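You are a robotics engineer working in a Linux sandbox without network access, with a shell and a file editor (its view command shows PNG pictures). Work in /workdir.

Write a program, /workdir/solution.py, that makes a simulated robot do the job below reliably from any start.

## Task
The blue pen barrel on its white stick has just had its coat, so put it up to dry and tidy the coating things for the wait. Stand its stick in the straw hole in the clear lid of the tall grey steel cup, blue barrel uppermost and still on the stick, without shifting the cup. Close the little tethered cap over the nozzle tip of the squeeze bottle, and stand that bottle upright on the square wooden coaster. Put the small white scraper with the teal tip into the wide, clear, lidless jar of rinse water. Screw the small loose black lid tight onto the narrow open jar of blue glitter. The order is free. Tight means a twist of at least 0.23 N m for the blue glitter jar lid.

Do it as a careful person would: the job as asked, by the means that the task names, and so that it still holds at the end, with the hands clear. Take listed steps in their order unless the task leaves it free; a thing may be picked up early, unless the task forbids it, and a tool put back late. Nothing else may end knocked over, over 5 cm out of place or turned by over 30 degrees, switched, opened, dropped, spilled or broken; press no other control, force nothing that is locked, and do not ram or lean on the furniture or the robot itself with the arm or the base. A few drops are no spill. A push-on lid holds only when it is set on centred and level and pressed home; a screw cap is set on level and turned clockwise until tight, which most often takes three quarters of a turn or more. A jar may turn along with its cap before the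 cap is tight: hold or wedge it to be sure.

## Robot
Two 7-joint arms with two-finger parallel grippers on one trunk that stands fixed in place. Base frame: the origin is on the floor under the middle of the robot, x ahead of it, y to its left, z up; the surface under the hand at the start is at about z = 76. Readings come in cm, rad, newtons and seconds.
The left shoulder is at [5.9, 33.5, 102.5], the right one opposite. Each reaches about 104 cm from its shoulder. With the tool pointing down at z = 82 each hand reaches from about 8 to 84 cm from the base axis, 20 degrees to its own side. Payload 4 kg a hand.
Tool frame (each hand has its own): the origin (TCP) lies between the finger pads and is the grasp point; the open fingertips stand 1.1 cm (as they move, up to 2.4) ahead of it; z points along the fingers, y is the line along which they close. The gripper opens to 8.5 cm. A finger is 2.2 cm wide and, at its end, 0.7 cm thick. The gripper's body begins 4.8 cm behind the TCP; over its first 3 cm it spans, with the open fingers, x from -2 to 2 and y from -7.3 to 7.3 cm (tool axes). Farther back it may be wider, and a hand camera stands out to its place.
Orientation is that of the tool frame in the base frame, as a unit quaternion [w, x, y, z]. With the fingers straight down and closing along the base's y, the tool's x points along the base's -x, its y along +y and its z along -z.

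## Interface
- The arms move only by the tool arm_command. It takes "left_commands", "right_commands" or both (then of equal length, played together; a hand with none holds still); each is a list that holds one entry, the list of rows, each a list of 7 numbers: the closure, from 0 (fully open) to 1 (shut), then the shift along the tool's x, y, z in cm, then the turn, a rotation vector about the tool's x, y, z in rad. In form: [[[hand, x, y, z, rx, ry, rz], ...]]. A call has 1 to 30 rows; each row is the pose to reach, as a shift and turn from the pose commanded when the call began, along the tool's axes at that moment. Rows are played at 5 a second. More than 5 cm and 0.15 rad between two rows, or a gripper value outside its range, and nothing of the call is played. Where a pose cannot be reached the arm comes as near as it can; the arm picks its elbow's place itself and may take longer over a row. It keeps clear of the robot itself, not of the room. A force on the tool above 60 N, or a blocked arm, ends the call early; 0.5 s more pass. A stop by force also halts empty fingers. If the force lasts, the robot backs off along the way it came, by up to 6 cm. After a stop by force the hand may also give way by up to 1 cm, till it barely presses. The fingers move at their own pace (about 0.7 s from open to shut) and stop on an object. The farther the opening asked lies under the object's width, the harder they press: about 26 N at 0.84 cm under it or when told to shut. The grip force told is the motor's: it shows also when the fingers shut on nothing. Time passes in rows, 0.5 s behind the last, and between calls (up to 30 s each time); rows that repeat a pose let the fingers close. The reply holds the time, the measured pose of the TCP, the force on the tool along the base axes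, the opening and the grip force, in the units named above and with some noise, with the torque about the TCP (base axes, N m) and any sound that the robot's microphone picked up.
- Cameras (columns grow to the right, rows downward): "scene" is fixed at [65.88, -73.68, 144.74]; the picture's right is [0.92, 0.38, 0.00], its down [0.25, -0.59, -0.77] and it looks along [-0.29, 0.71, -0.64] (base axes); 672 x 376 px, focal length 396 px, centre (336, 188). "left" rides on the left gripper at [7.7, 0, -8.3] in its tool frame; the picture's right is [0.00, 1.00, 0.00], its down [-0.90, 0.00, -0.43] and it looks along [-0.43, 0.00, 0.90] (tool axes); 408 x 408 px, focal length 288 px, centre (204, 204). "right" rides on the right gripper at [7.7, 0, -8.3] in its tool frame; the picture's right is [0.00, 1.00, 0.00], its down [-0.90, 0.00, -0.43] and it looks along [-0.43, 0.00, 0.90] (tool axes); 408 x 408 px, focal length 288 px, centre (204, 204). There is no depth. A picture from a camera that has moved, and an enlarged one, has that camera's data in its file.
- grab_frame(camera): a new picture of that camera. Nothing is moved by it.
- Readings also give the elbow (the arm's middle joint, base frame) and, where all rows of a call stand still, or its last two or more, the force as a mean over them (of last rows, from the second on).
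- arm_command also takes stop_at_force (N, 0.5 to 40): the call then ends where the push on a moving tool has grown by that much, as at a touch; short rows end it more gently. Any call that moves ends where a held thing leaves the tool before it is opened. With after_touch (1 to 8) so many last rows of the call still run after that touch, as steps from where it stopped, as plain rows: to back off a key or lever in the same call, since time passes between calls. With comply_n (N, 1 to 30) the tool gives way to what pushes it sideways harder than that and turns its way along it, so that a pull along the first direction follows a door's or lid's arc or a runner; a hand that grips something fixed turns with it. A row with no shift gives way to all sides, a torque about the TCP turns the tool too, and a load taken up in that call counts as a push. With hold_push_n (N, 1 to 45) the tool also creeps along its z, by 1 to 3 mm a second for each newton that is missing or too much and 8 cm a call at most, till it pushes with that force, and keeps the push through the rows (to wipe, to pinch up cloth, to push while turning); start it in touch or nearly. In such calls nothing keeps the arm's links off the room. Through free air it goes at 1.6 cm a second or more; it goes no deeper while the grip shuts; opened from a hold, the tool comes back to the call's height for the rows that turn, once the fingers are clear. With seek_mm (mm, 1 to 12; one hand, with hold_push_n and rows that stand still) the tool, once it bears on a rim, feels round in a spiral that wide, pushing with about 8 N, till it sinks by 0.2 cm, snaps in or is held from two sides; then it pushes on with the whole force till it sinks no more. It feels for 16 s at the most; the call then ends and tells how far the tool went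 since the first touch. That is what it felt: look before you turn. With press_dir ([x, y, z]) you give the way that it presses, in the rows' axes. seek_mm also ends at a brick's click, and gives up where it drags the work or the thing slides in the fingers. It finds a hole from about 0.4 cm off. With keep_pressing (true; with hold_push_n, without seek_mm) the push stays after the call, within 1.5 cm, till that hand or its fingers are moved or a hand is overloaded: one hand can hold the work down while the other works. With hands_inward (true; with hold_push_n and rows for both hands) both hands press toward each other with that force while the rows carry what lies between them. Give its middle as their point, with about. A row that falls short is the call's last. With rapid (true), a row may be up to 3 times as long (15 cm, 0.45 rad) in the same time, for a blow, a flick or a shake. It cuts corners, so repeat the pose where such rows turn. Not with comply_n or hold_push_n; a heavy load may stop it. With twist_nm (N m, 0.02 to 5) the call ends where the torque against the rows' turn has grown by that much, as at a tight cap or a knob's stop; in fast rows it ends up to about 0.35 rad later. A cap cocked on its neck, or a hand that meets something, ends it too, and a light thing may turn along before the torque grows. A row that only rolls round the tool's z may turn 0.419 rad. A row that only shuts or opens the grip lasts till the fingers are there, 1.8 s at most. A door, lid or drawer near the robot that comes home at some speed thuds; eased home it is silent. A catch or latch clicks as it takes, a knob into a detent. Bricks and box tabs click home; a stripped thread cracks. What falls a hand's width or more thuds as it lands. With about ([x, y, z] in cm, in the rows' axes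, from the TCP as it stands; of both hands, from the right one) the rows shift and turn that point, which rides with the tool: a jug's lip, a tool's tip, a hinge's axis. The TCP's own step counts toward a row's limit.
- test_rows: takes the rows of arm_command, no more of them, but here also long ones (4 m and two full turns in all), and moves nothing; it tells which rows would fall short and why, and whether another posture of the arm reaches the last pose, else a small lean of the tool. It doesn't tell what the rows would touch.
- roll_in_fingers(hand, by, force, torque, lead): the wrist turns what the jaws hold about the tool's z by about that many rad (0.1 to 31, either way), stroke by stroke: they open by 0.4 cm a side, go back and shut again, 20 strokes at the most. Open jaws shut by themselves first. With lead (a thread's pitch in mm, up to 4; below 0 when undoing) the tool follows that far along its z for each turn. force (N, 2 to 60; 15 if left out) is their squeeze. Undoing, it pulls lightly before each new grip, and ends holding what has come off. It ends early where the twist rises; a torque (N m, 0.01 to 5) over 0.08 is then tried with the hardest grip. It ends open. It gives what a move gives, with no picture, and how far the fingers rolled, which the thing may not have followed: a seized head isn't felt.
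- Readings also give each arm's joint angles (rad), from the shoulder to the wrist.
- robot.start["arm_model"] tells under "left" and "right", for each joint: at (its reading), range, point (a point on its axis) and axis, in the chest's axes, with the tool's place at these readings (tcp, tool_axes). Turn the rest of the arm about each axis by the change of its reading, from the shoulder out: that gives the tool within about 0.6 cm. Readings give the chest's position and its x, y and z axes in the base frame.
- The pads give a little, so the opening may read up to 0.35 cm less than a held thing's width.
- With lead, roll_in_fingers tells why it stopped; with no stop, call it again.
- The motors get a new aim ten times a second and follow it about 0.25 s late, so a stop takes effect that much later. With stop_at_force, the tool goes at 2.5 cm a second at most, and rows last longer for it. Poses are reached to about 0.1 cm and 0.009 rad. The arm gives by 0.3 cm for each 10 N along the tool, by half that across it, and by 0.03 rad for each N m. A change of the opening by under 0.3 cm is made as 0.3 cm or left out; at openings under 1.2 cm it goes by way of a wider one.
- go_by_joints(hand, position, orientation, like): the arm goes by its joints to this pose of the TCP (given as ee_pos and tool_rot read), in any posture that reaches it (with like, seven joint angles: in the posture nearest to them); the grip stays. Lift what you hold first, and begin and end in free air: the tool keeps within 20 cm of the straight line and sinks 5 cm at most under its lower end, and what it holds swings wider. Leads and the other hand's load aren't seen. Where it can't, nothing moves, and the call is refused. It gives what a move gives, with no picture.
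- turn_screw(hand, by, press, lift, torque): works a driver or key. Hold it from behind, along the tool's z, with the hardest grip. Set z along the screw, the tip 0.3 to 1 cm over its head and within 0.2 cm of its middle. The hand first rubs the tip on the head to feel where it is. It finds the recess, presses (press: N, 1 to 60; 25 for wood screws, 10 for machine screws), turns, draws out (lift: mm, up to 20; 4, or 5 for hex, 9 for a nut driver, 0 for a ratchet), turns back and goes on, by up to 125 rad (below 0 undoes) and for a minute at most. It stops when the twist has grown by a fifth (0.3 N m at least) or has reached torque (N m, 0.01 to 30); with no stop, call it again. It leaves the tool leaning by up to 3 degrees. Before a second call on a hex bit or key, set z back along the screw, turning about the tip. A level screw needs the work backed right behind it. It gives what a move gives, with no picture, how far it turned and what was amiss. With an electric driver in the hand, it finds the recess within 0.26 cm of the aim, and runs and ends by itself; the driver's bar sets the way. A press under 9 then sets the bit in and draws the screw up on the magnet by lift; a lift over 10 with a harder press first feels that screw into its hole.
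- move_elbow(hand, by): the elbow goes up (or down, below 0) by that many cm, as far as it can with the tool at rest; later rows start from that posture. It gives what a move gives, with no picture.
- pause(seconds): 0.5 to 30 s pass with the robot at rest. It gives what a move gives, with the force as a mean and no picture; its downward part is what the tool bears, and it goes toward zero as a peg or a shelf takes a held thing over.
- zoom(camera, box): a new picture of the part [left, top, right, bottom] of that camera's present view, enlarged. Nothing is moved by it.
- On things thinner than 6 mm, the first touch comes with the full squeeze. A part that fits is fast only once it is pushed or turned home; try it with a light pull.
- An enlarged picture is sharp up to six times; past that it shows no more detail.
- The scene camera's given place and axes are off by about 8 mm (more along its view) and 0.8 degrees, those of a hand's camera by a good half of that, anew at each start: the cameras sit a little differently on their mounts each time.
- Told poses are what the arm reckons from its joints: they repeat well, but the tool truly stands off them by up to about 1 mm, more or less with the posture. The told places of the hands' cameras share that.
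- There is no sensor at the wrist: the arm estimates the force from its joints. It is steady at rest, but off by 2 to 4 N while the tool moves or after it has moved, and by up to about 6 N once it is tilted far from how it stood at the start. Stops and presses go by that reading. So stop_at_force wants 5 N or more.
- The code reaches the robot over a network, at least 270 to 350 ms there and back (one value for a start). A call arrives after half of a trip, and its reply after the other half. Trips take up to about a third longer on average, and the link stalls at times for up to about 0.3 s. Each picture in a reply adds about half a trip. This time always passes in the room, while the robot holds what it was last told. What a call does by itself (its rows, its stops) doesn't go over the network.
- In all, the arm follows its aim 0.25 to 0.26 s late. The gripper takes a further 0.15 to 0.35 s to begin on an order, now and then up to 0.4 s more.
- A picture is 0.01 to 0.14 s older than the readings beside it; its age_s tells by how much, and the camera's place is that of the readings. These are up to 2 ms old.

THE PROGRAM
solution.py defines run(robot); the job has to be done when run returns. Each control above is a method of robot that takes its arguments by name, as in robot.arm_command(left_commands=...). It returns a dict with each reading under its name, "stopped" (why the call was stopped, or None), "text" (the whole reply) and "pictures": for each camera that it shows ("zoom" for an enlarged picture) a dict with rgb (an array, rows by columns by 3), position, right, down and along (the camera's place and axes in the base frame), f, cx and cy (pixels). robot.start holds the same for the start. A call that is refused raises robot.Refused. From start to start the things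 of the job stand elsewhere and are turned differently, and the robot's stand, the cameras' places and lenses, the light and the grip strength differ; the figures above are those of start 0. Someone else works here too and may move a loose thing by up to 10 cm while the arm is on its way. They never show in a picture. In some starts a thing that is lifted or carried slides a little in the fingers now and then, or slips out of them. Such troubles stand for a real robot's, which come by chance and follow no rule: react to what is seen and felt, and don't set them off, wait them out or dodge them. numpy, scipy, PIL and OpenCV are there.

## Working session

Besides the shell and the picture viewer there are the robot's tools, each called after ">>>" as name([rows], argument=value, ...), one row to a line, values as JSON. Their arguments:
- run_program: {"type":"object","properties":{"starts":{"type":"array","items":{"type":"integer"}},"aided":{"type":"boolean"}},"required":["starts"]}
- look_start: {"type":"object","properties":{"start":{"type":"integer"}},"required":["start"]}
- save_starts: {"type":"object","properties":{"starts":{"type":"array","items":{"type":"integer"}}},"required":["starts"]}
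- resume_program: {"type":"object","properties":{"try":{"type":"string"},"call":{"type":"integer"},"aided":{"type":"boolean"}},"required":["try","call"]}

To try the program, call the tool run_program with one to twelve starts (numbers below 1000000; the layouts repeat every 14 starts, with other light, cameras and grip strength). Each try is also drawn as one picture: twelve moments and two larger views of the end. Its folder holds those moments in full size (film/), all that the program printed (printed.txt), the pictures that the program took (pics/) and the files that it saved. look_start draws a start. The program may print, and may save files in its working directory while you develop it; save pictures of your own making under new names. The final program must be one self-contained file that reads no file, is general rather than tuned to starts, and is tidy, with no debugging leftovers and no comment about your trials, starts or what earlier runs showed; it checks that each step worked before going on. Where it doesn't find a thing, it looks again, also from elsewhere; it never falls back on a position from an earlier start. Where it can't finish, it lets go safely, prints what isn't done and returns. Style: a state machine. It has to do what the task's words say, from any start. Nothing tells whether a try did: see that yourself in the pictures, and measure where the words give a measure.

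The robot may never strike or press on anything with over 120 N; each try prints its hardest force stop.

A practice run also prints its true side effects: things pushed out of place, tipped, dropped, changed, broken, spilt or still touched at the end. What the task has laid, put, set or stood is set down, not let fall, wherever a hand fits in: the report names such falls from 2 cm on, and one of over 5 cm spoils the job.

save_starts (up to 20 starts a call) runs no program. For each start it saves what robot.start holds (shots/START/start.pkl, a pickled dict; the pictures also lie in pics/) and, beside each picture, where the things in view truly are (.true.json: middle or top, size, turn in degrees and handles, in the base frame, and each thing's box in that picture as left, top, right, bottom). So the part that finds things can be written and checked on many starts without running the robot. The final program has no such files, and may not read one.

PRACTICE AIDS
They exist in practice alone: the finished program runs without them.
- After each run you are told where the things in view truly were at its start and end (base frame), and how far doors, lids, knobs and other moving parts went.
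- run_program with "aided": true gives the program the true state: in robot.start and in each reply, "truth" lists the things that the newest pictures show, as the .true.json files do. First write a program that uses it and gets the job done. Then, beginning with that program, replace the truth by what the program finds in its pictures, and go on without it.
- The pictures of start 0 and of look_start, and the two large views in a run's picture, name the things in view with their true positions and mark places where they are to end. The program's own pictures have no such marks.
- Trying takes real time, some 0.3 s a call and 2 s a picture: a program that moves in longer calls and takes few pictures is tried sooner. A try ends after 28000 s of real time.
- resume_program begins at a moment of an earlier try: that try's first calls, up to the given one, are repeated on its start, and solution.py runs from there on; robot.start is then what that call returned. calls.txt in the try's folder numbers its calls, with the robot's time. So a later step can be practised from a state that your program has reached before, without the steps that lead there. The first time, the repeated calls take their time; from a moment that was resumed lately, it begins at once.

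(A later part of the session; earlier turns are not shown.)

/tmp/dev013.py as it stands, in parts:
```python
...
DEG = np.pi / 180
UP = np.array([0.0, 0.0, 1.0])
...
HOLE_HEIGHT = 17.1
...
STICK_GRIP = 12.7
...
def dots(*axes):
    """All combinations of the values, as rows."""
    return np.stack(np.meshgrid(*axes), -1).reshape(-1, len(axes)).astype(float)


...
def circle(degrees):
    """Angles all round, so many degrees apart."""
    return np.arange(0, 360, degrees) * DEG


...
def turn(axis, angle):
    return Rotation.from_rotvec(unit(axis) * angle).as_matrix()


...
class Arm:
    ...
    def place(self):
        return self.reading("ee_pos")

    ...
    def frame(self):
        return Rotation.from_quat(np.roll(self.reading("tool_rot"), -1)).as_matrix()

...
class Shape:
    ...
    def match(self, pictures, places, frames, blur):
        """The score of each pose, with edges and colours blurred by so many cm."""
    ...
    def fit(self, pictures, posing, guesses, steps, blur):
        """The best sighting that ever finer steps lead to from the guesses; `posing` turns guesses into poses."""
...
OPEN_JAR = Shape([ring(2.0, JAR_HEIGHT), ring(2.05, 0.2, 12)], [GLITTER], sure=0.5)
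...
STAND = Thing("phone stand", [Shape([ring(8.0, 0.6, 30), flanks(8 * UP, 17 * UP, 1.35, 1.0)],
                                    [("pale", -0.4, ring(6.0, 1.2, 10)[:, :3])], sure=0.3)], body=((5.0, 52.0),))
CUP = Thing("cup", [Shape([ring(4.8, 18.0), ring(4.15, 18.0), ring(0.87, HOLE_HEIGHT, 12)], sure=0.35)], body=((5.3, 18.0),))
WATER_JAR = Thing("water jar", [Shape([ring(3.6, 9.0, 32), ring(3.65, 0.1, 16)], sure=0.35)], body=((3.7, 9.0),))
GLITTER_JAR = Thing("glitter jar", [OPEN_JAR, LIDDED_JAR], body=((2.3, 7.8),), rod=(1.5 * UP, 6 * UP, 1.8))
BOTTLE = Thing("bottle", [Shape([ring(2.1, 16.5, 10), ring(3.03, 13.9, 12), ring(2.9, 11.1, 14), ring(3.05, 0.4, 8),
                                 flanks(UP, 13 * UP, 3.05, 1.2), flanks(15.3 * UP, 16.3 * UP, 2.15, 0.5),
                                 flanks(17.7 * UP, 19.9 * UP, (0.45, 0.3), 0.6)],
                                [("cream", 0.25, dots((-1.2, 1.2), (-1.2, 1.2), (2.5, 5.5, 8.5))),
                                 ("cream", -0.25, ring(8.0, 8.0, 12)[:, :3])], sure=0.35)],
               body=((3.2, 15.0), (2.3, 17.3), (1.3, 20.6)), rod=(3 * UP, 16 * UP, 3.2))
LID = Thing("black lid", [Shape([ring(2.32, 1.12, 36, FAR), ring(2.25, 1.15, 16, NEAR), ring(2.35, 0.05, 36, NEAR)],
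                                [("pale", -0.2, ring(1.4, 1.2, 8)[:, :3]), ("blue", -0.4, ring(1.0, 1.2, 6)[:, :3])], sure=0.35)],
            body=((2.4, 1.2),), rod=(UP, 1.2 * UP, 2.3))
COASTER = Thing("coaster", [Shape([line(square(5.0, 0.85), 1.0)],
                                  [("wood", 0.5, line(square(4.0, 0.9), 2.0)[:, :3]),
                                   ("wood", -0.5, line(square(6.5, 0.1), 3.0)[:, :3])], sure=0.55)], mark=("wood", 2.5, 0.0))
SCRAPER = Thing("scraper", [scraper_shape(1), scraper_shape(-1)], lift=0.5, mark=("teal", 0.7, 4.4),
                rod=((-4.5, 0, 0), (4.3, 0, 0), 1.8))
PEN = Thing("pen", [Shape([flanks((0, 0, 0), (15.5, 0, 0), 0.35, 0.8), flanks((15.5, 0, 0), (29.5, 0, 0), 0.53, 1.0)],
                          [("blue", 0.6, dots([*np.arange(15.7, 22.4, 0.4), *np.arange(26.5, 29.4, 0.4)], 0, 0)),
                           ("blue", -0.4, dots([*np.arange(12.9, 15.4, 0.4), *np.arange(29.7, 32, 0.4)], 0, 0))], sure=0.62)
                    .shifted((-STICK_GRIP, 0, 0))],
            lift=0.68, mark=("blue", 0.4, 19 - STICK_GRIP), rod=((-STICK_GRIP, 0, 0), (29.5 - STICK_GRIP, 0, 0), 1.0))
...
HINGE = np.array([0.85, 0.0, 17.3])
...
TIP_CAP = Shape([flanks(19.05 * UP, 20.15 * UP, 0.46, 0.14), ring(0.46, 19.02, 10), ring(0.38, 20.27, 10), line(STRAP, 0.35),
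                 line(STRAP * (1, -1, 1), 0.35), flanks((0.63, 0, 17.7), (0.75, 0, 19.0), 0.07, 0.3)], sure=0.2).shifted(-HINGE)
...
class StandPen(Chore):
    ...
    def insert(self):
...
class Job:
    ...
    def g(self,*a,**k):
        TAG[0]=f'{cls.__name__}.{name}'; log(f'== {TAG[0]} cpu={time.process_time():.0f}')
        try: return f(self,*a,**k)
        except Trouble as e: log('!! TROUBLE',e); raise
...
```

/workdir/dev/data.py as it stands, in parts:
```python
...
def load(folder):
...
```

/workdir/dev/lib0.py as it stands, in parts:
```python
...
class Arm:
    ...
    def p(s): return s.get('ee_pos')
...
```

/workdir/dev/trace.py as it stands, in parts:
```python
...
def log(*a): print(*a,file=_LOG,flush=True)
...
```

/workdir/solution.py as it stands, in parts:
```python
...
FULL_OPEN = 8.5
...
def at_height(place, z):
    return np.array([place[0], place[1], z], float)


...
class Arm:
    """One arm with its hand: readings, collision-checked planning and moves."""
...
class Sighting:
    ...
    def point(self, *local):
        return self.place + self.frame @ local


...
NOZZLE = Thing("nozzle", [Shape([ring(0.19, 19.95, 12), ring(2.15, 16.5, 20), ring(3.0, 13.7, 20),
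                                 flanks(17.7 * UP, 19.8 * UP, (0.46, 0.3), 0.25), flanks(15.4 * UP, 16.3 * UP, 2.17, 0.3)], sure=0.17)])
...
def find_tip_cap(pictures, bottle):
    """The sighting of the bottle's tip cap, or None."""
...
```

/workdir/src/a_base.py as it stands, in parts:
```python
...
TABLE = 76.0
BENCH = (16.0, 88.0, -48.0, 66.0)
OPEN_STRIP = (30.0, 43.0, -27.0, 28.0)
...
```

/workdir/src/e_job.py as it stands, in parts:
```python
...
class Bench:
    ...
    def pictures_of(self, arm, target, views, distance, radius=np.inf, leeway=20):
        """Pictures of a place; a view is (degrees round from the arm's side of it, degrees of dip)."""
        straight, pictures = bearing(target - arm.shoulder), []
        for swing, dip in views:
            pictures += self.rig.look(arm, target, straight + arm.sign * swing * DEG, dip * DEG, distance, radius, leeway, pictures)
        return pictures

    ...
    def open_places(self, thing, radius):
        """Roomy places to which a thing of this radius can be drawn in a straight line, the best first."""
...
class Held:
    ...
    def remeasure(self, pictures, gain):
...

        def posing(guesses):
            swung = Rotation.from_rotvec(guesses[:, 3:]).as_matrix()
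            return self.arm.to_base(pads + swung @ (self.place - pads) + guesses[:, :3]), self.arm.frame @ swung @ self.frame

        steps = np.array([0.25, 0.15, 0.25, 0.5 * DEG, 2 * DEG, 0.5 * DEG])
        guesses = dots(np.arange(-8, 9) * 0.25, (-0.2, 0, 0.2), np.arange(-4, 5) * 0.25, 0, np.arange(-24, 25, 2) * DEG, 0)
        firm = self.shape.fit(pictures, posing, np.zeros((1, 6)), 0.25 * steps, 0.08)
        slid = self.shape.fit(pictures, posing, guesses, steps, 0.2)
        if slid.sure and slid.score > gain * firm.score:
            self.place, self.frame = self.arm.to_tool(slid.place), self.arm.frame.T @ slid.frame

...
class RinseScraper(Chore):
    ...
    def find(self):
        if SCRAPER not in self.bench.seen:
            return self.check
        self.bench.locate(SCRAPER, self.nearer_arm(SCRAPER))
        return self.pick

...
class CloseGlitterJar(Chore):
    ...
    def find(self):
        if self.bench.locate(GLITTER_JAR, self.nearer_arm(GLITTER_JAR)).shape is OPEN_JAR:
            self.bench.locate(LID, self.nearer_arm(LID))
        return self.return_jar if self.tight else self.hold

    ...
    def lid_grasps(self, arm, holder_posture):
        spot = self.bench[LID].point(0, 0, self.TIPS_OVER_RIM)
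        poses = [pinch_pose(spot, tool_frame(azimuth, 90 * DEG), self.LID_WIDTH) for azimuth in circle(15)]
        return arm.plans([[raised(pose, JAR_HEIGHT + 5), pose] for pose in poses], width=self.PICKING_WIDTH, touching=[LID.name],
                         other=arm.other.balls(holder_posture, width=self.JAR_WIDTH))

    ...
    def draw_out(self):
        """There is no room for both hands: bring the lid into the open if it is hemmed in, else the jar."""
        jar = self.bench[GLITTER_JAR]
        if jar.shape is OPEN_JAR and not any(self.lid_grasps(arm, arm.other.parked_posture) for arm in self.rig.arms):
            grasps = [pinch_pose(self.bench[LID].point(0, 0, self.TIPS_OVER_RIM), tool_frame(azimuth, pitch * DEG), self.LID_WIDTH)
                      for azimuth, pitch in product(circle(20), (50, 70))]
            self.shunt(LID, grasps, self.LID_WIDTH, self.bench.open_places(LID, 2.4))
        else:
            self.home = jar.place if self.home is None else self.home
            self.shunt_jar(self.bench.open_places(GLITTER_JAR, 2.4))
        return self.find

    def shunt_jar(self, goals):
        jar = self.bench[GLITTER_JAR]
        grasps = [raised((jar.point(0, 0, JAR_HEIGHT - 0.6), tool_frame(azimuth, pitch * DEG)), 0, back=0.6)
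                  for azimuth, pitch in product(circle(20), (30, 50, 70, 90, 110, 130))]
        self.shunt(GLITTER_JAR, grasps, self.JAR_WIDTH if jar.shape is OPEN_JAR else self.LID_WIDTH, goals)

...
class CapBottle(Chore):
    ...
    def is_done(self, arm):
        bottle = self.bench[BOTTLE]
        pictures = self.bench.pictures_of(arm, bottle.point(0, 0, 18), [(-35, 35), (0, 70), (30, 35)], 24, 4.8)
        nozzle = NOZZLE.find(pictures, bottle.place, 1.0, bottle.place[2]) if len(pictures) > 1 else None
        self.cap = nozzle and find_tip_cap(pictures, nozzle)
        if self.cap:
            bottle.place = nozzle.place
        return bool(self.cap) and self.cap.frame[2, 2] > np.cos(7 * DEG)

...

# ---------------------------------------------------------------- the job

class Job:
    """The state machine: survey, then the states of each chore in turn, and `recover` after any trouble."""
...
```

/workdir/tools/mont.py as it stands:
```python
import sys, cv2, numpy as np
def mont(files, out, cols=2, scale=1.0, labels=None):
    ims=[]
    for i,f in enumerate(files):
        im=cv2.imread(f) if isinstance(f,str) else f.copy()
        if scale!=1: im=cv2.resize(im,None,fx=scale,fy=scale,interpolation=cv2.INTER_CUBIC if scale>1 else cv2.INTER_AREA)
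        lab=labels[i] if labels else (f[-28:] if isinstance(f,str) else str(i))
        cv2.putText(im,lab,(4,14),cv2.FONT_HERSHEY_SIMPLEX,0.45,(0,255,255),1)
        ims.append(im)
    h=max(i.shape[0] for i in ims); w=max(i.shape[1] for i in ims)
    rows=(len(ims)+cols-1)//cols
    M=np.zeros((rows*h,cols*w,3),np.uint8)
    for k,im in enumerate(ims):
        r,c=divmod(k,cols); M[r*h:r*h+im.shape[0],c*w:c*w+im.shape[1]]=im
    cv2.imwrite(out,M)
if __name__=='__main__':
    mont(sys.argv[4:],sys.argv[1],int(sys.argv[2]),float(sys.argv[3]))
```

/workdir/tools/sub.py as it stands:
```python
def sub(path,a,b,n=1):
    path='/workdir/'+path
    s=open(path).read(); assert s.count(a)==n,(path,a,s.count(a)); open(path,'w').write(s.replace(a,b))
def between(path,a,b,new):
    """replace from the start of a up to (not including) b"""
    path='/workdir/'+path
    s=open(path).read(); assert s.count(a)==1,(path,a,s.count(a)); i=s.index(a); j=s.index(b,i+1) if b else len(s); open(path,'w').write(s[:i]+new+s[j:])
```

View /workdir/view/a.png

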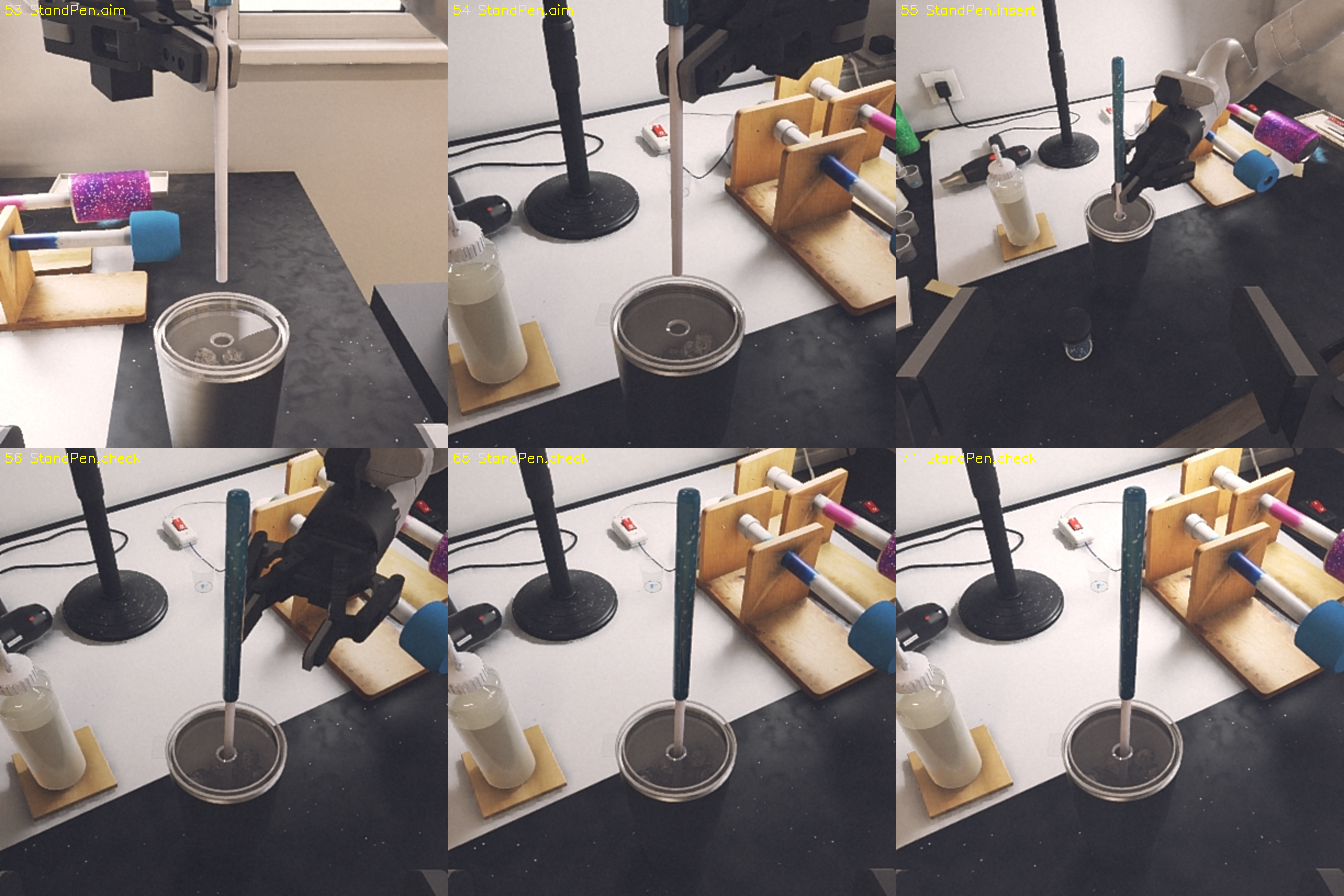

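```bash
cd /workdir && cat dev/data.py tools/sub.py; cat dev/mockrand.py; wc -l dev/*.py
```

```text
"""Load dumps with the classes of src/."""
import glob, pickle, sys, cv2, numpy as np
sys.path.insert(0,'/workdir/tools')
from mont import mont
np.set_printoptions(precision=2, suppress=True, linewidth=200)
_src='\n'.join(open(f).read() for f in sorted(glob.glob('/workdir/src/[a-d]*_*.py')))
open('/tmp/_all.py','w').write(_src)
exec(compile(_src,'/tmp/_all.py','exec'),globals())
def load(folder):
    d=pickle.load(open(f'/workdir/runs/{folder}/dump.pkl','rb'))
    out=[]; L={}
    for p in d['pics']:
        data=dict(p['data']); data['rgb']=cv2.imdecode(data['rgb'],cv2.IMREAD_COLOR)
        c=p['camera']
        if c not in L: L[c]=Lens(c,data['rgb']); L[c].mount=d['mounts'][c]
        q=Picture(data,L[c],p['balls']); q.camera=c; q.tag=p['tag']; q.truth=p['truth']; q.n=p['n']; q.hands=p['hands']; q.held=p.get('held')
        out.append(q)
    return out,d
def bgr(p): return p.rgb[:,:,::-1].copy()
import util
def grid(p,o,ex,ey,xr,yr,s,step=1,lab=1):
    q=dict(position=p.place,right=p.axes[:,0],down=p.axes[:,1],along=p.axes[:,2],f=p.f,cx=p.centre[0]+.5,cy=p.centre[1]+.5,rgb=p.rgb)
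    return util.gridview(q,o,ex,ey,xr,yr,s,step,lab)
def load_cal(folder,cal):
    P,d=load(folder); m=load(cal)[1]['mounts']
    for p in P: p.remount(m[p.camera])
    return P,d
def true_pose(name,t):
    c=lambda n:np.array(t[n]['centre'],float)
    if name=='scraper':
        a=t['silicone scraper']['yaw']*DEG; return c('silicone scraper')-.5*heading(a+np.pi/2),a+3*DEG
    if name=='pen':
        a=(t['pen stick']['yaw']-90)*DEG; return c('pen stick')+(STICK_GRIP-9.5)*heading(a),a
    if name=='cup': return c('clear cup lid')-[0,.4,0],None
    if name=='coaster': return c('wooden coaster'),t['wooden coaster']['yaw']*DEG
    return c({'water jar':'rinse water jar','glitter jar':'blue glitter jar','bottle':'squeeze bottle','black lid':'blue glitter jar lid'}[name]),None
def sub(path,a,b,n=1):
    path='/workdir/'+path
    s=open(path).read(); assert s.count(a)==n,(path,a,s.count(a)); open(path,'w').write(s.replace(a,b))
def between(path,a,b,new):
    """replace from the start of a up to (not including) b"""
    path='/workdir/'+path
    s=open(path).read(); assert s.count(a)==1,(path,a,s.count(a)); i=s.index(a); j=s.index(b,i+1) if b else len(s); open(path,'w').write(s[:i]+new+s[j:])
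"""Random layouts on the mock: mockrand.py first last"""
import sys,io,contextlib,os
sys.path.insert(0,'/workdir/dev')
import mockfull as F, numpy as np
def layout(k):
    rng=np.random.default_rng(k); out={}
    def edit(T):
        sh=np.array(T['clear cup lid']['centre'][:2])-(43,-9.6)
        T['blue glitter jar lid']['centre']=[44+sh[0],20+sh[1],76.6]
        placed=[((43,-10),5.3),((44,20),2.4),((86.4,-14.7),8.5),((62,-23),2),((68,-18),2)]
        for name,box,r in (('squeeze bottle',(56,75,-11,15),3.2),('wooden coaster',(58,72,-6,15),7),('rinse water jar',(23,45,3,50),3.7),('blue glitter jar',(24,46,-16,33),2.2),('silicone scraper',(24,47,-16,20),5.2)):
            for _ in range(999):
                p=rng.uniform(box[::2],box[1::2])
                if all(np.linalg.norm(p-q)>r+s+1 for q,s in placed): break
            placed.append((p,r)); T[name]['centre']=[*np.round(p+sh,1),T[name]['centre'][2]]; out[name.split()[-2][:5]]=tuple(np.round(p+sh).astype(int).tolist())
        T['silicone scraper']['yaw']=out['yaw']=int(rng.uniform(-180,180)); a=rng.uniform(0,6.28); T['bottle tip cap']['axis']=[np.cos(a),np.sin(a),0]; out['sh']=sh.round().tolist()
    return edit,out
if __name__=='__main__':
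  for k in (range(int(sys.argv[1]),int(sys.argv[2])) if len(sys.argv)==3 else [int(a) for a in sys.argv[1].split(',')]):
    edit,out=layout(k); s=io.StringIO(); F.M._LOG=open(f'/tmp/rand{k}.txt','w')
    with contextlib.redirect_stdout(s): F.go(k%14,edit)
    bad=[l[:30]+'..'+l.split('): ')[-1][:50] for l in s.getvalue().split('\n') if l.startswith(('Trouble','NOT'))]
    tr=open(f'/tmp/rand{k}.txt').read(); d=(tr.count('Scraper.draw_out'),tr.count('Jar.draw_out'))
    print(k,'ok' if not bad else (out,len(bad),sorted(set(bad))),d if any(d) else '',flush=True,end='\n' if bad else '; ')
   36 dev/data.py
   21 dev/e1.py
   26 dev/e2.py
   21 dev/e3.py
   89 dev/e4.py
   22 dev/e5.py
   59 dev/full.py
  120 dev/lib0.py
   50 dev/mock.py
   51 dev/mockfull.py
   24 dev/mockrand.py
   41 dev/t_cal.py
   35 dev/t_cal2.py
   23 dev/t_cal3.py
   13 dev/t_cap.py
   21 dev/t_col.py
   25 dev/t_find.py
   20 dev/t_find2.py
   13 dev/t_hold.py
   12 dev/t_lid.py
   12 dev/t_near.py
   11 dev/t_plan.py
   13 dev/t_refind.py
   23 dev/t_scan.py
   38 dev/trace.py
   28 dev/util.py
  847 total
```

```bash
cd /workdir && cat > /tmp/t_pen.py <<'E'
import sys; sys.path.insert(0,'/workdir/dev')
from data import *
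import re,os
for f in sorted(glob.glob('/workdir/runs/01[123]_*')):
    f=os.path.basename(f); P,d=load(f); tr=open(f'/workdir/runs/{f}/trace.txt').read()
    cup=np.array([float(x) for x in re.findall(r'fit cup0.* at \[([^\]]*)\]',tr)[0].split()]); hole=cup+HOLE_HEIGHT*UP
    def posing(g):
        fr=Rotation.from_rotvec(g[:,:3]*(1,1,0)).as_matrix()@turn((0,1,0),-90*DEG)
        return hole+np.pad(g[:,3:],((0,0),(0,1)))+fr[:,:,0]*g[:,2:3],fr
    leans=np.arange(-12,13,2)*DEG; play=(-.5,0,.5)
    G=dots(leans,leans,STICK_GRIP-9.3+np.arange(-2,5)*.5,play,play)
    out=[]
    for tag in ('StandPen.check','StandPen.aim'):
        out.append([round(PEN.shapes[0].fit([p],posing,G,(2*DEG,2*DEG,.5,.3,.3),.3).score,2) for p in P if p.tag==tag])
    print(f,*out)
E
python3 /tmp/t_pen.py
cat > tools/scores.py <<'E'
import sys,re,collections,numpy as np
S=collections.defaultdict(list)
for d in sys.argv[1:]:
    st=''; prev=None
    for l in open(f'{d}/trace.txt'):
        if l.startswith('== '): st=l.split()[1]; k=0
        m=re.match(r'   fit (.*?)(\d) pics=(\[.*?\]|\d+) (-?[\d.]+)',l)
        if m:
            key=(m[1],m[3])
            if key!=prev: k+=1; S[(st,m[1],min(k,2) if st.endswith(('pick','hold','sweep')) else 0)].append([-9,d[-2:]]); cur=S[(st,m[1],min(k,2) if st.endswith(('pick','hold','sweep')) else 0)][-1]
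            cur[0]=max(cur[0],float(m[4])); prev=key
for k,v in S.items():
    v.sort(); print(*k,len(v),'low',' '.join(f'{a:.2f}({b})' for a,b in v[:4]),'med %.2f'%v[len(v)//2][0])
E
python3 tools/scores.py runs/01[123]_*
```

```text
011_start15 [] [0.24, 0.2]
011_start17 [] [0.45, 0.21]
011_start18 [] [0.31, 0.25]
011_start20 [] [0.4, 0.28]
012_start21 [0.89] [0.22, 0.23]
012_start22 [0.93] [0.22, 0.21]
012_start23 [0.85] [0.41, 0.17]
012_start24 [0.92] [0.24, 0.19]
012_start25 [0.92] [0.22, 0.29]
012_start26 [0.85] [0.4, 0.4, 0.31, 0.33]
012_start27 [1.0] [0.41, 0.25]
012_start30 [0.95] [0.35, 0.27]
013_start31 [1.01] [0.35, 0.21]
013_start32 [0.94] [0.22, 0.19]
013_start33 [0.83] [0.22, 0.2]
013_start34 [1.04] [0.41, 0.3]
013_start35 [0.96] [0.42, 0.24]
013_start36 [0.73, 0.75, 0.93] [0.27, 0.22]
013_start37 [0.98] [0.37, 0.22]
013_start38 [0.96] [0.25, 0.21]
013_start39 [1.05] [0.22, 0.28]
013_start40 [0.95] [0.2, 0.19]
013_start41 [0.98] [0.39, 0.23]
013_start42 [0.88] [0.27, 0.22]
Job.survey phone stand 0 28 low 0.15(27) 0.16(41) 0.17(20) 0.19(30) med 0.51
Job.survey cup 0 28 low 0.52(36) 0.61(36) 0.62(31) 0.63(21) med 0.65
Job.survey water jar 0 28 low 0.56(30) 0.56(36) 0.58(17) 0.58(33) med 0.65
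Job.survey glitter jar 0 28 low 0.47(36) 0.51(36) 0.56(20) 0.70(15) med 0.79
Job.survey coaster 0 28 low 0.79(36) 0.82(36) 1.01(20) 1.03(41) med 1.16
Job.survey bottle 0 28 low 0.49(39) 0.51(17) 0.51(25) 0.52(26) med 0.55
Job.survey black lid 0 28 low 0.29(20) 0.41(27) 0.43(15) 0.46(36) med 0.55
Job.survey scraper 0 28 low 0.48(36) 0.51(36) 0.61(20) 1.24(15) med 1.30
Job.survey pen 0 28 low 0.43(36) 0.45(36) 0.82(15) 0.82(23) med 0.94
RinseScraper.find scraper 0 39 low 1.24(23) 1.25(38) 1.26(24) 1.26(42) med 1.29
RinseScraper.pick scraper 1 30 low 1.14(40) 1.23(41) 1.24(42) 1.25(26) med 1.32
RinseScraper.pick scraper 2 30 low 0.19(33) 0.82(25) 1.03(40) 1.08(37) med 1.24
RinseScraper.aim water jar 0 24 low 0.56(34) 0.57(20) 0.58(17) 0.61(21) med 0.64
RinseScraper.aim scraper 0 24 low 0.85(27) 0.91(41) 0.99(15) 0.99(18) med 1.09
CloseGlitterJar.find glitter jar 0 43 low 0.44(23) 0.47(39) 0.48(25) 0.50(37) med 0.91
CloseGlitterJar.find black lid 0 33 low 0.64(32) 0.64(37) 0.65(23) 0.65(25) med 0.72
CloseGlitterJar.draw_out glitter jar 0 18 low 0.46(17) 0.53(31) 0.66(15) 0.66(39) med 0.69
CloseGlitterJar.hold glitter jar 1 25 low 0.53(20) 0.58(18) 0.58(32) 0.65(15) med 0.70
CloseGlitterJar.hold glitter jar 2 25 low 0.39(20) 0.43(32) 0.46(18) 0.47(15) med 0.62
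CloseGlitterJar.pick black lid 1 24 low 0.41(27) 0.41(32) 0.45(22) 0.46(18) med 0.52
CloseGlitterJar.pick black lid 2 24 low 0.30(31) 0.31(32) 0.32(22) 0.33(17) med 0.38
CloseGlitterJar.return_jar glitter jar 0 18 low 0.39(15) 0.44(31) 0.47(25) 0.47(39) med 0.56
CloseGlitterJar.check glitter jar 0 24 low 0.62(23) 0.63(39) 0.67(38) 0.68(41) med 0.71
CapBottle.find bottle 0 45 low 0.43(37) 0.44(24) 0.45(30) 0.47(17) med 0.55
CapBottle.check nozzle 0 70 low 0.22(17) 0.22(32) 0.23(31) 0.23(36) med 0.29
CapBottle.check tipcap 0 70 low 0.22(32) 0.24(39) 0.24(40) 0.25(24) med 0.32
CapBottle.sweep bottle 1 26 low 0.27(20) 0.27(41) 0.29(20) 0.31(26) med 0.40
ShelveBottle.find coaster 0 25 low 1.00(21) 1.03(35) 1.10(31) 1.11(26) med 1.18
ShelveBottle.find bottle 0 25 low 0.42(26) 0.44(24) 0.45(40) 0.48(35) med 0.57
ShelveBottle.pick bottle 1 25 low 0.44(40) 0.46(40) 0.48(24) 0.50(38) med 0.55
ShelveBottle.pick bottle 2 25 low 0.18(40) 0.20(40) 0.24(26) 0.26(34) med 0.32
ShelveBottle.aim coaster 0 24 low 0.67(38) 0.69(24) 0.70(21) 0.70(31) med 0.80
ShelveBottle.aim bottle 0 24 low 0.30(26) 0.31(34) 0.31(40) 0.36(20) med 0.43
ShelveBottle.check coaster 0 24 low 0.66(35) 0.67(31) 0.68(21) 0.68(38) med 0.75
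ShelveBottle.check bottle 0 24 low 0.46(31) 0.48(40) 0.49(18) 0.49(38) med 0.56
StandPen.find pen 0 25 low 1.14(21) 1.18(22) 1.18(31) 1.18(40) med 1.20
StandPen.pick pen 1 24 low 1.19(26) 1.19(34) 1.19(39) 1.20(42) med 1.23
StandPen.pick pen 2 24 low 1.00(39) 1.00(41) 1.02(17) 1.02(21) med 1.05
StandPen.aim cup 0 25 low 0.56(32) 0.58(26) 0.59(26) 0.59(33) med 0.63
StandPen.aim pen 0 25 low 0.67(38) 0.71(24) 0.73(17) 0.73(23) med 0.77
StandPen.keep_clear pen 0 4 low 0.70(17) 0.75(18) 0.89(15) 1.01(20) med 0.89
RinseScraper.draw_out scraper 0 6 low 0.77(20) 1.09(20) 1.19(20) 1.20(34) med 1.20
StandPen.check pen 0 22 low 0.54(36) 0.58(36) 0.72(42) 0.74(25) med 0.91
RinseScraper.sink water jar 0 12 low 0.36(31) 0.36(33) 0.49(35) 0.54(34) med 0.56
CapBottle.sweep bottle 2 12 low 0.38(31) 0.38(38) 0.38(40) 0.38(41) med 0.43
ShelveBottle.set_down coaster 0 12 low 0.43(38) 0.50(37) 0.57(35) 0.60(31) med 0.66
StandPen.insert cup 0 12 low 0.46(40) 0.48(33) 0.49(31) 0.49(32) med 0.52
```

```bash
cd /workdir && cat > /tmp/ed.py <<'E'
import sys; sys.path.insert(0,'/workdir/tools')
from sub import *
between('src/e_job.py','''        def posing(guesses):
            frames = Rotation.from_rotvec(guesses * (1, 1, 0))''','''

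# ---------------------------------------------------------------- the job''','''        def posing(guesses):
            """A guess is the stick's place in the hole, its lean, and how far the grip point stands out."""
            frames = Rotation.from_rotvec(guesses[:, 2:] * (1, 1, 0)).as_matrix() @ turn((0, 1, 0), -90 * DEG)
            return hole + guesses[:, :3] * (1, 1, 0) + frames[:, :, 0] * guesses[:, 4:], frames

        play, leans = (-0.5, 0, 0.5), np.arange(-12, 13, 2) * DEG
        guesses = dots(play, play, leans, leans, STICK_GRIP - self.DEPTH + np.arange(-2, 5) * 0.5)
        return any(PEN.shapes[0].fit([picture], posing, guesses, (0.3, 0.3, 2 * DEG, 2 * DEG, 0.5), 0.3).sure
                   for swing in (20, -25) for picture in self.bench.pictures_of(arm, hole + 9 * UP, [(swing, 25)], 34, 15))
''')
sub('src/a_base.py','BENCH = (16.0, 88.0, -48.0, 66.0)','BENCH = (16.0, 97.0, -48.0, 66.0)')
E
python3 /tmp/ed.py; cat > /tmp/t_surv.py <<'E'
import sys; sys.path.insert(0,'/workdir/dev')
from data import *
import re,os
for f in sys.argv[1:]:
    f=os.path.basename(f); P,d=load(f)
    pics=[p for p in P[:11] if p.camera!='scene']
    out=[]
    for th in (STAND,CUP,WATER_JAR,GLITTER_JAR,COASTER,BOTTLE,LID,SCRAPER,PEN):
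        s=th.find(pics); out.append(f'{s.place[0]:.0f},{s.place[1]:.0f}'+(f':{s.score:.2f}' if th is STAND else '') if s else 'NONE')
    print(f[-2:],*out)
E
python3 /tmp/t_surv.py runs/011_start20 runs/012_start2[78] runs/012_start30 runs/013_start3[146] runs/013_start41; python3 dev/mockrand.py 28,64; grep -n "NOROUTE" /tmp/rand28.txt | head -3; cat dev/mock.py dev/mockfull.py
```

```text
20 91,-15:0.60 48,-10 31,31 38,12 65,4 78,12 49,20 39,2 63,-26
27 91,-20:0.54 48,-15 37,25 37,-17 69,-6 77,5 49,15 51,1 63,-31
30 91,-10:0.59 48,-5 29,41 46,11 70,16 65,-2 49,25 35,-8 63,-21
31 87,-15:0.42 43,-10 23,31 35,-10 66,9 70,-10 44,20 32,8 58,-26
34 91,-15:0.56 48,-10 31,31 38,12 65,4 78,12 49,20 39,2 62,-26
36 86,-15:0.56 43,-10 34,47 36,0 61,2 58,-10 44,20 25,12 58,-26
41 91,-20:0.50 48,-15 37,25 37,-17 69,-6 77,6 49,15 51,1 62,-31
28 ok ; 64 ({'squee': (74, 3), 'woode': (59, 1), 'water': (42, 7), 'glitt': (46, 15), 'silic': (27, -15), 'yaw': -29, 'sh': [0.0, 0.0]}, 6, ['NOT DONE: screw the black lid ..NOT DONE: screw the black lid tight onto the glitt', "Trouble in 'draw_out' (screw t..no way to reach the glitter jar"]) (0, 5)
"""Kinematic stand-in for planning tests: no physics, blank pictures."""
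import pickle, numpy as np, sys
sys.path.insert(0,'/workdir/dev')
from lib0 import Chain, Rot
class Mock:
    class Refused(Exception): pass
    def __init__(s,n):
        import json
        s.start=pickle.load(open(f'/workdir/shots/{n}/start.pkl','rb'))
        import glob,os
        tr={t['name']:t for f in glob.glob(f'/workdir/shots/{n}/pics/*.true.json') for t in json.load(open(f))['things']}
        if os.path.exists(f'/workdir/runs/006_start{n}/dump.pkl'): tr.update(pickle.load(open(f'/workdir/runs/006_start{n}/dump.pkl','rb'))['truth'])
        tr.setdefault('blue glitter jar lid',dict(name='blue glitter jar lid',centre=[44,20,76.6]))
        s.start['truth']=list(tr.values())
        s.ch={k:Chain(s.start['arm_model'][k],np.array(s.start['chest position'])) for k in('left','right')}
        s.q={k:np.array(s.start[f'{k}_joint angles']) for k in s.ch}; s.w={k:8.5 for k in s.ch}; s.t=0; s.npic=0
    def reply(s,**kw):
        r=dict(stopped=None,text='clock',clock=round(s.t,1),pictures={}); r['chest position']=s.start['chest position']
        for k in s.ch:
            p,R,_,_=s.ch[k].fk(s.q[k])
            r.update({f'{k}_ee_pos':p[0],f'{k}_tool_rot':Rot.from_matrix(R[0]).as_quat(scalar_first=True),f'{k}_joint angles':s.q[k].copy(),f'{k}_gripper_width':s.w[k],
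                      f'{k}_wrist_force':[0,0,0],f'{k}_mean force':[0,0,0],f'{k}_ft_torque':[0,0,0],f'{k}_finger_force':0})
        r.update(kw); return r
    def go_by_joints(s,hand,position,orientation,like):
        s.t+=1+np.abs(s.q[hand]-like).max()/0.35; s.q[hand]=np.array(like); return s.reply()
    def roll_in_fingers(s,**kw): return s.reply()
    def pause(s,seconds): s.t+=seconds; return s.reply()
    def test_rows(s,**kw): return dict(stopped=None,text='ok')
    def arm_command(s,**kw):
        for k in s.ch:
            if f'{k}_commands' in kw:
                rows=np.array(kw[f'{k}_commands'][0]); assert len(rows)<=30
                d=np.diff(np.vstack([np.zeros(7),rows]),axis=0)
                assert np.linalg.norm(d[:,1:4],axis=1).max()<=5 and np.linalg.norm(d[:,4:],axis=1).max()<=.419
                p,R,_,_=s.ch[k].fk(s.q[k])
                for r in rows:
                    q,ok=s.ch[k].ik(p[0]+R[0]@r[1:4],R[0]@Rot.from_rotvec(r[4:]).as_matrix(),s.q[k],margin=0); s.q[k]=q[0]; s.w[k]=8.5*(1-r[0])
                s.t+=1+.2*len(rows)
        return s.reply()
    def pic(s,camera):
        s.npic+=1
        if camera=='scene': return s.start['pictures']['scene']
        p,R,_,_=s.ch[camera].fk(s.q[camera]); p,R=p[0],R[0]
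        return dict(position=p+R@[7.7,0,-8.33],right=R@[0,1,0],down=R@[-.9023,0,-.4312],along=R@[-.4312,0,.9023],f=287.8,cx=204,cy=204,rgb=np.zeros((408,408,3),np.uint8))
    def grab_frame(s,camera): return dict(stopped=None,text='',pictures={camera:s.pic(camera)})
    def zoom(s,camera,box): return dict(stopped=None,text='',pictures={'zoom':s.pic(camera)})
if __name__=='__main__':
    import runpy,os
    os.chdir('/tmp'); m=runpy.run_path('/workdir/solution.py')
    for n in sys.argv[1:]: m['run'](Mock(int(n)))
"""Run the full job on the kinematic mock with truth-based finders."""
import sys,os,glob,time
sys.path.insert(0,'/workdir/dev')
from mock import Mock
os.chdir('/tmp')
src='\n'.join(open(f).read() for f in sorted(glob.glob('/workdir/src/*.py'))+['/workdir/dev/trace.py','/workdir/dev/full.py'])
open('/tmp/_full.py','w').write(src)
import types
M=types.ModuleType('sol'); sys.modules['sol']=M; exec(compile(src,'/tmp/_full.py','exec'),M.__dict__)
import numpy as np
class Sim(Mock):
    def reply(s,**kw):
        r=super().reply(**kw)
        for k in s.ch:
            if s.obj[k] and s.w[k]<s.obj[k]: r[f'{k}_gripper_width']=s.obj[k]; r[f'{k}_finger_force']=30
        return r
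    def arm_command(s,**kw):
        if 'twist_nm' in kw and getattr(s,'strokes',0)>4: kw={k:([v[0][:2]] if 'commands' in k else v) for k,v in kw.items()}
        r=super().arm_command(**kw)
        if 'twist_nm' in kw:
            s.strokes=getattr(s,'strokes',0)+1; s.lidded=True
            if s.strokes>4: r['stopped']='twist'
        return r
def go(n,edit=None):
    sim=Sim(n); sim.obj={'left':0,'right':0}; sim.lidded=False; sim.capped=False
    if edit: edit({t['name']:t for t in sim.start['truth']})
    def find(self,pictures,near=None,within=0,floor=M.TABLE):
        if self is M.STAND: return M.Sighting(self.shapes[0],np.array([86.4,-14.7,76]),np.eye(3),1)
        p,a=M.true_pose(self.name)
        if self is M.BOTTLE and floor>M.TABLE: p=near
        return M.Sighting(self.shapes[int(self is M.GLITTER_JAR and sim.lidded)],M.at_height(p,floor+self.lift),M.turn(M.UP,a or 0),1)
    M.Thing.find=find; M.Thing.refind=lambda self,pictures,last,**k:last
    def cap(pictures,b):
        ax=M.TRUTH['bottle tip cap']['axis']
        return M.Sighting(M.TIP_CAP,b.place,M.turn(M.UP,M.bearing(ax)-np.pi/2)@M.turn((0,1,0),0 if sim.capped else 1.2),1)
    M.find_tip_cap=cap
    M.Held.remeasure=lambda *a,**k:True
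    M.Lens.calibrate=lambda *a:None
    M.RinseScraper.is_done=M.StandPen.is_done=lambda self,arm:self.arm is not None
    if not hasattr(M,'_g'): M._g=M.Chore.grasp; M._a=M.Chore.approach; M._l=M.Arm.let_go; M._s=M.CapBottle.sweep; M._lo=M.Arm.lower
    def grasp(self,thing,plan,opening,width,*a,**k): sim.next=width; return M._g(self,thing,plan,opening,width,*a,**k)
    def approach(self,*a): p=M._a(self,*a); sim.obj[p.arm.side]=sim.next; sim.next=0; return p
    M.Chore.approach=approach
    def let_go(self,by): M._l(self,by); sim.obj[self.side]=0
    def sweep(self): sim.obj={'left':0,'right':0}; r=M._s(self); sim.capped=True; return r
    def lower(self,z,**k): M._lo(self,z+.6,**k); return True
    M.Chore.grasp=grasp; M.Arm.let_go=let_go; M.CapBottle.sweep=sweep; M.Arm.lower=lower
    M.dump=lambda rig:None; M.PICS.clear(); M.NCALL[0]=0
    t=time.process_time(); print('--- start',n); M.run(sim); print('cpu',round(time.process_time()-t))
if __name__=='__main__':
    for n in sys.argv[1:]: go(int(n))
```

```bash
cd /workdir && cat > /tmp/ed.py <<'E'
import sys; sys.path.insert(0,'/workdir/tools')
from sub import *
sub('src/e_job.py','''bring the lid into the open if it is hemmed in, else the jar."""
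        jar = self.bench[GLITTER_JAR]
        if jar.shape is OPEN_JAR and not any(self.lid_grasps(arm, arm.other.parked_posture) for arm in self.rig.arms):''','''bring the lid into the open if it is hemmed in or in the way, else the jar."""
        jar, places = self.bench[GLITTER_JAR], self.bench.open_places(GLITTER_JAR, 2.4)
        if jar.shape is OPEN_JAR and not any(places and self.lid_grasps(arm, arm.other.parked_posture) for arm in self.rig.arms):''')
sub('src/e_job.py','self.shunt_jar(self.bench.open_places(GLITTER_JAR, 2.4))','self.shunt_jar(places)')
E
python3 /tmp/ed.py; python3 dev/mockrand.py 64,; echo; grep -E "^==|TROUB" /tmp/rand64.txt | cut -c1-50 | head -30 | tr '\n' ' '
```

```text
== Job.survey cpu=16 == Job.choose cpu=18 == RinseScraper.find cpu=18 == RinseScraper.pick cpu=18 == RinseScraper.carry cpu=19 == RinseScraper.aim cpu=20 == RinseScraper.sink cpu=20 == RinseScraper.check cpu=20 == Job.chore_done cpu=20 == Job.choose cpu=20 == CloseGlitterJar.find cpu=20 == CloseGlitterJar.hold cpu=20 == CloseGlitterJar.draw_out cpu=22 !! TROUBLE no way to reach the glitter jar == Job.recover cpu=22 == Job.survey cpu=23 == Job.choose cpu=24 == CloseGlitterJar.find cpu=24 == CloseGlitterJar.hold cpu=24 == CloseGlitterJar.draw_out cpu=26 !! TROUBLE no way to reach the glitter jar == Job.recover cpu=27 == Job.survey cpu=27 == Job.choose cpu=28 == CapBottle.find cpu=28 == CapBottle.check cpu=28 == CapBottle.sweep cpu=29 == CapBottle.check cpu=29 == Job.chore_done cpu=30 == Job.choose cpu=30 Traceback (most recent call last):
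  File "/workdir/dev/mockrand.py", line 19, in <module>
    for k in (range(int(sys.argv[1]),int(sys.argv[2])) if len(sys.argv)==3 else [int(a) for a in sys.argv[1].split(',')]):
                                                                                 ~~~^^^
ValueError: invalid literal for int() with base 10: ''
```

```bash
cd /workdir && python3 dev/mockrand.py 64 65; echo; grep -E "^==|TROUB" /tmp/rand64.txt | cut -d' ' -f2 | head -30 | tr '\n' ' '
```

```text
64 ok (0, 2); 
Job.survey Job.choose RinseScraper.find RinseScraper.pick RinseScraper.carry RinseScraper.aim RinseScraper.sink RinseScraper.check Job.chore_done Job.choose CloseGlitterJar.find CloseGlitterJar.hold CloseGlitterJar.draw_out CloseGlitterJar.find CloseGlitterJar.hold CloseGlitterJar.draw_out CloseGlitterJar.find CloseGlitterJar.hold CloseGlitterJar.pick CloseGlitterJar.carry CloseGlitterJar.seat CloseGlitterJar.tighten CloseGlitterJar.release CloseGlitterJar.return_jar CloseGlitterJar.find CloseGlitterJar.return_jar CloseGlitterJar.check Job.chore_done Job.choose CapBottle.find 
```

```bash
cd /workdir && cat > /tmp/t_cap.py <<'E'
import sys; sys.path.insert(0,'/workdir/dev')
from data import *
import re,os
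R=[]
for f in sorted(glob.glob('/workdir/runs/01[23]_*')):
    f=os.path.basename(f); P,d=load(f); tr=open(f'/workdir/runs/{f}/trace.txt').read()
    for idx,pl in re.findall(r'fit nozzle0 pics=\[(.*?)\] \S+ at \[([^\]]*)\]',tr):
        pics=[P[int(i)] for i in idx.split(',')]; b=np.array([float(x) for x in pl.split()])
        def posing(g):
            t=Rotation.from_rotvec(g[:,:1]*UP); return b+t.apply(HINGE),(t*Rotation.from_rotvec(g[:,1:]*(0,1,0))).as_matrix()
        a=TIP_CAP.fit(pics,posing,dots(circle(4),np.arange(0,9,4)*DEG),(4*DEG,4*DEG),.07)
        o=TIP_CAP.fit(pics,posing,dots(circle(4),np.arange(24,101,4)*DEG),(4*DEG,4*DEG),.07)
        w=max(a,o,key=lambda s:s.score)
        R.append((w is a,round(w.score,2),round(min(a.score,o.score),2),round(float(np.arccos(w.frame[2,2])/DEG)),f[-2:]))
for shut in (True,False):
    r=sorted(x[1:] for x in R if x[0]==shut); print(shut,len(r),r[:6],'max wrong',sorted(r,key=lambda x:-x[1])[:4],'angles',sorted(set(x[2] for x in r)))
E
python3 /tmp/t_cap.py
```

```text
True 40 [(0.25, 0.11, 1, '32'), (0.25, 0.13, 0, '42'), (0.25, 0.2, 2, '24'), (0.26, 0.15, 1, '33'), (0.27, 0.16, 1, '32'), (0.27, 0.17, 0, '36')] max wrong [(0.34, 0.22, 1, '22'), (0.25, 0.2, 2, '24'), (0.32, 0.2, 0, '37'), (0.29, 0.19, 0, '38')] angles [0, 1, 2, 3, 4, 7]
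False 20 [(0.21, 0.17, 71, '32'), (0.24, 0.12, 76, '39'), (0.24, 0.17, 73, '40'), (0.26, 0.13, 70, '24'), (0.27, 0.16, 74, '23'), (0.29, 0.12, 71, '26')] max wrong [(0.35, 0.21, 74, '34'), (0.35, 0.19, 71, '42'), (0.37, 0.19, 74, '41'), (0.21, 0.17, 71, '32')] angles [70, 71, 72, 73, 74, 76]
```

```bash
cd /workdir && cat > /tmp/ed.py <<'E'
import sys; sys.path.insert(0,'/workdir/tools')
from sub import *
between('src/e_job.py','''        pictures = self.bench.pictures_of(arm, bottle.point(0, 0, 18)''','''
    def sweep(self):''','''        for views in (((-35, 35), (0, 70), (30, 35)), ((55, 50), (0, 25), (-60, 50))):
            pictures = self.bench.pictures_of(arm, bottle.point(0, 0, 18), views, 24, 4.8)
            nozzle = NOZZLE.find(pictures, bottle.place, 1.0, bottle.place[2]) if len(pictures) > 1 else None
            self.cap = nozzle and find_tip_cap(pictures, nozzle)
            if self.cap:
                bottle.place = nozzle.place
                return self.cap.frame[2, 2] > np.cos(7 * DEG)
        return False
''')
E
python3 /tmp/ed.py; cat > dev/drops.py <<'E'

# ---- dev: let each thing fall once during its lift, to practise the recovery
_dropped=set()
_move=Arm.move
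def _move_drop(self,place,frame=None,**o):
    if self.held and self.held.thing.name not in _dropped and place[2]-self.place[2]>1:
        _dropped.add(self.held.thing.name); log('   DROP',self.held.thing.name)
        _move(self,at_height(place,min(place[2],self.place[2]+DROP_AT)),frame,**o)
        c=self.closure; self.play([[max(0,1-(self.width+1.0)/FULL_OPEN),0,0,0,0,0,0]]*3)
        self.play([[c,0,0,0,0,0,0]]*2)
    return _move(self,place,frame,**o)
Arm.move=_move_drop
DROP_AT=8
E
cat src/*.py dev/trace.py dev/full.py dev/drops.py > solution.py; python3 -c "import solution"; grep -B6 -A6 "slipped" runs/011_start15/trace.txt | cut -c1-260
```

```text
(no output)
```

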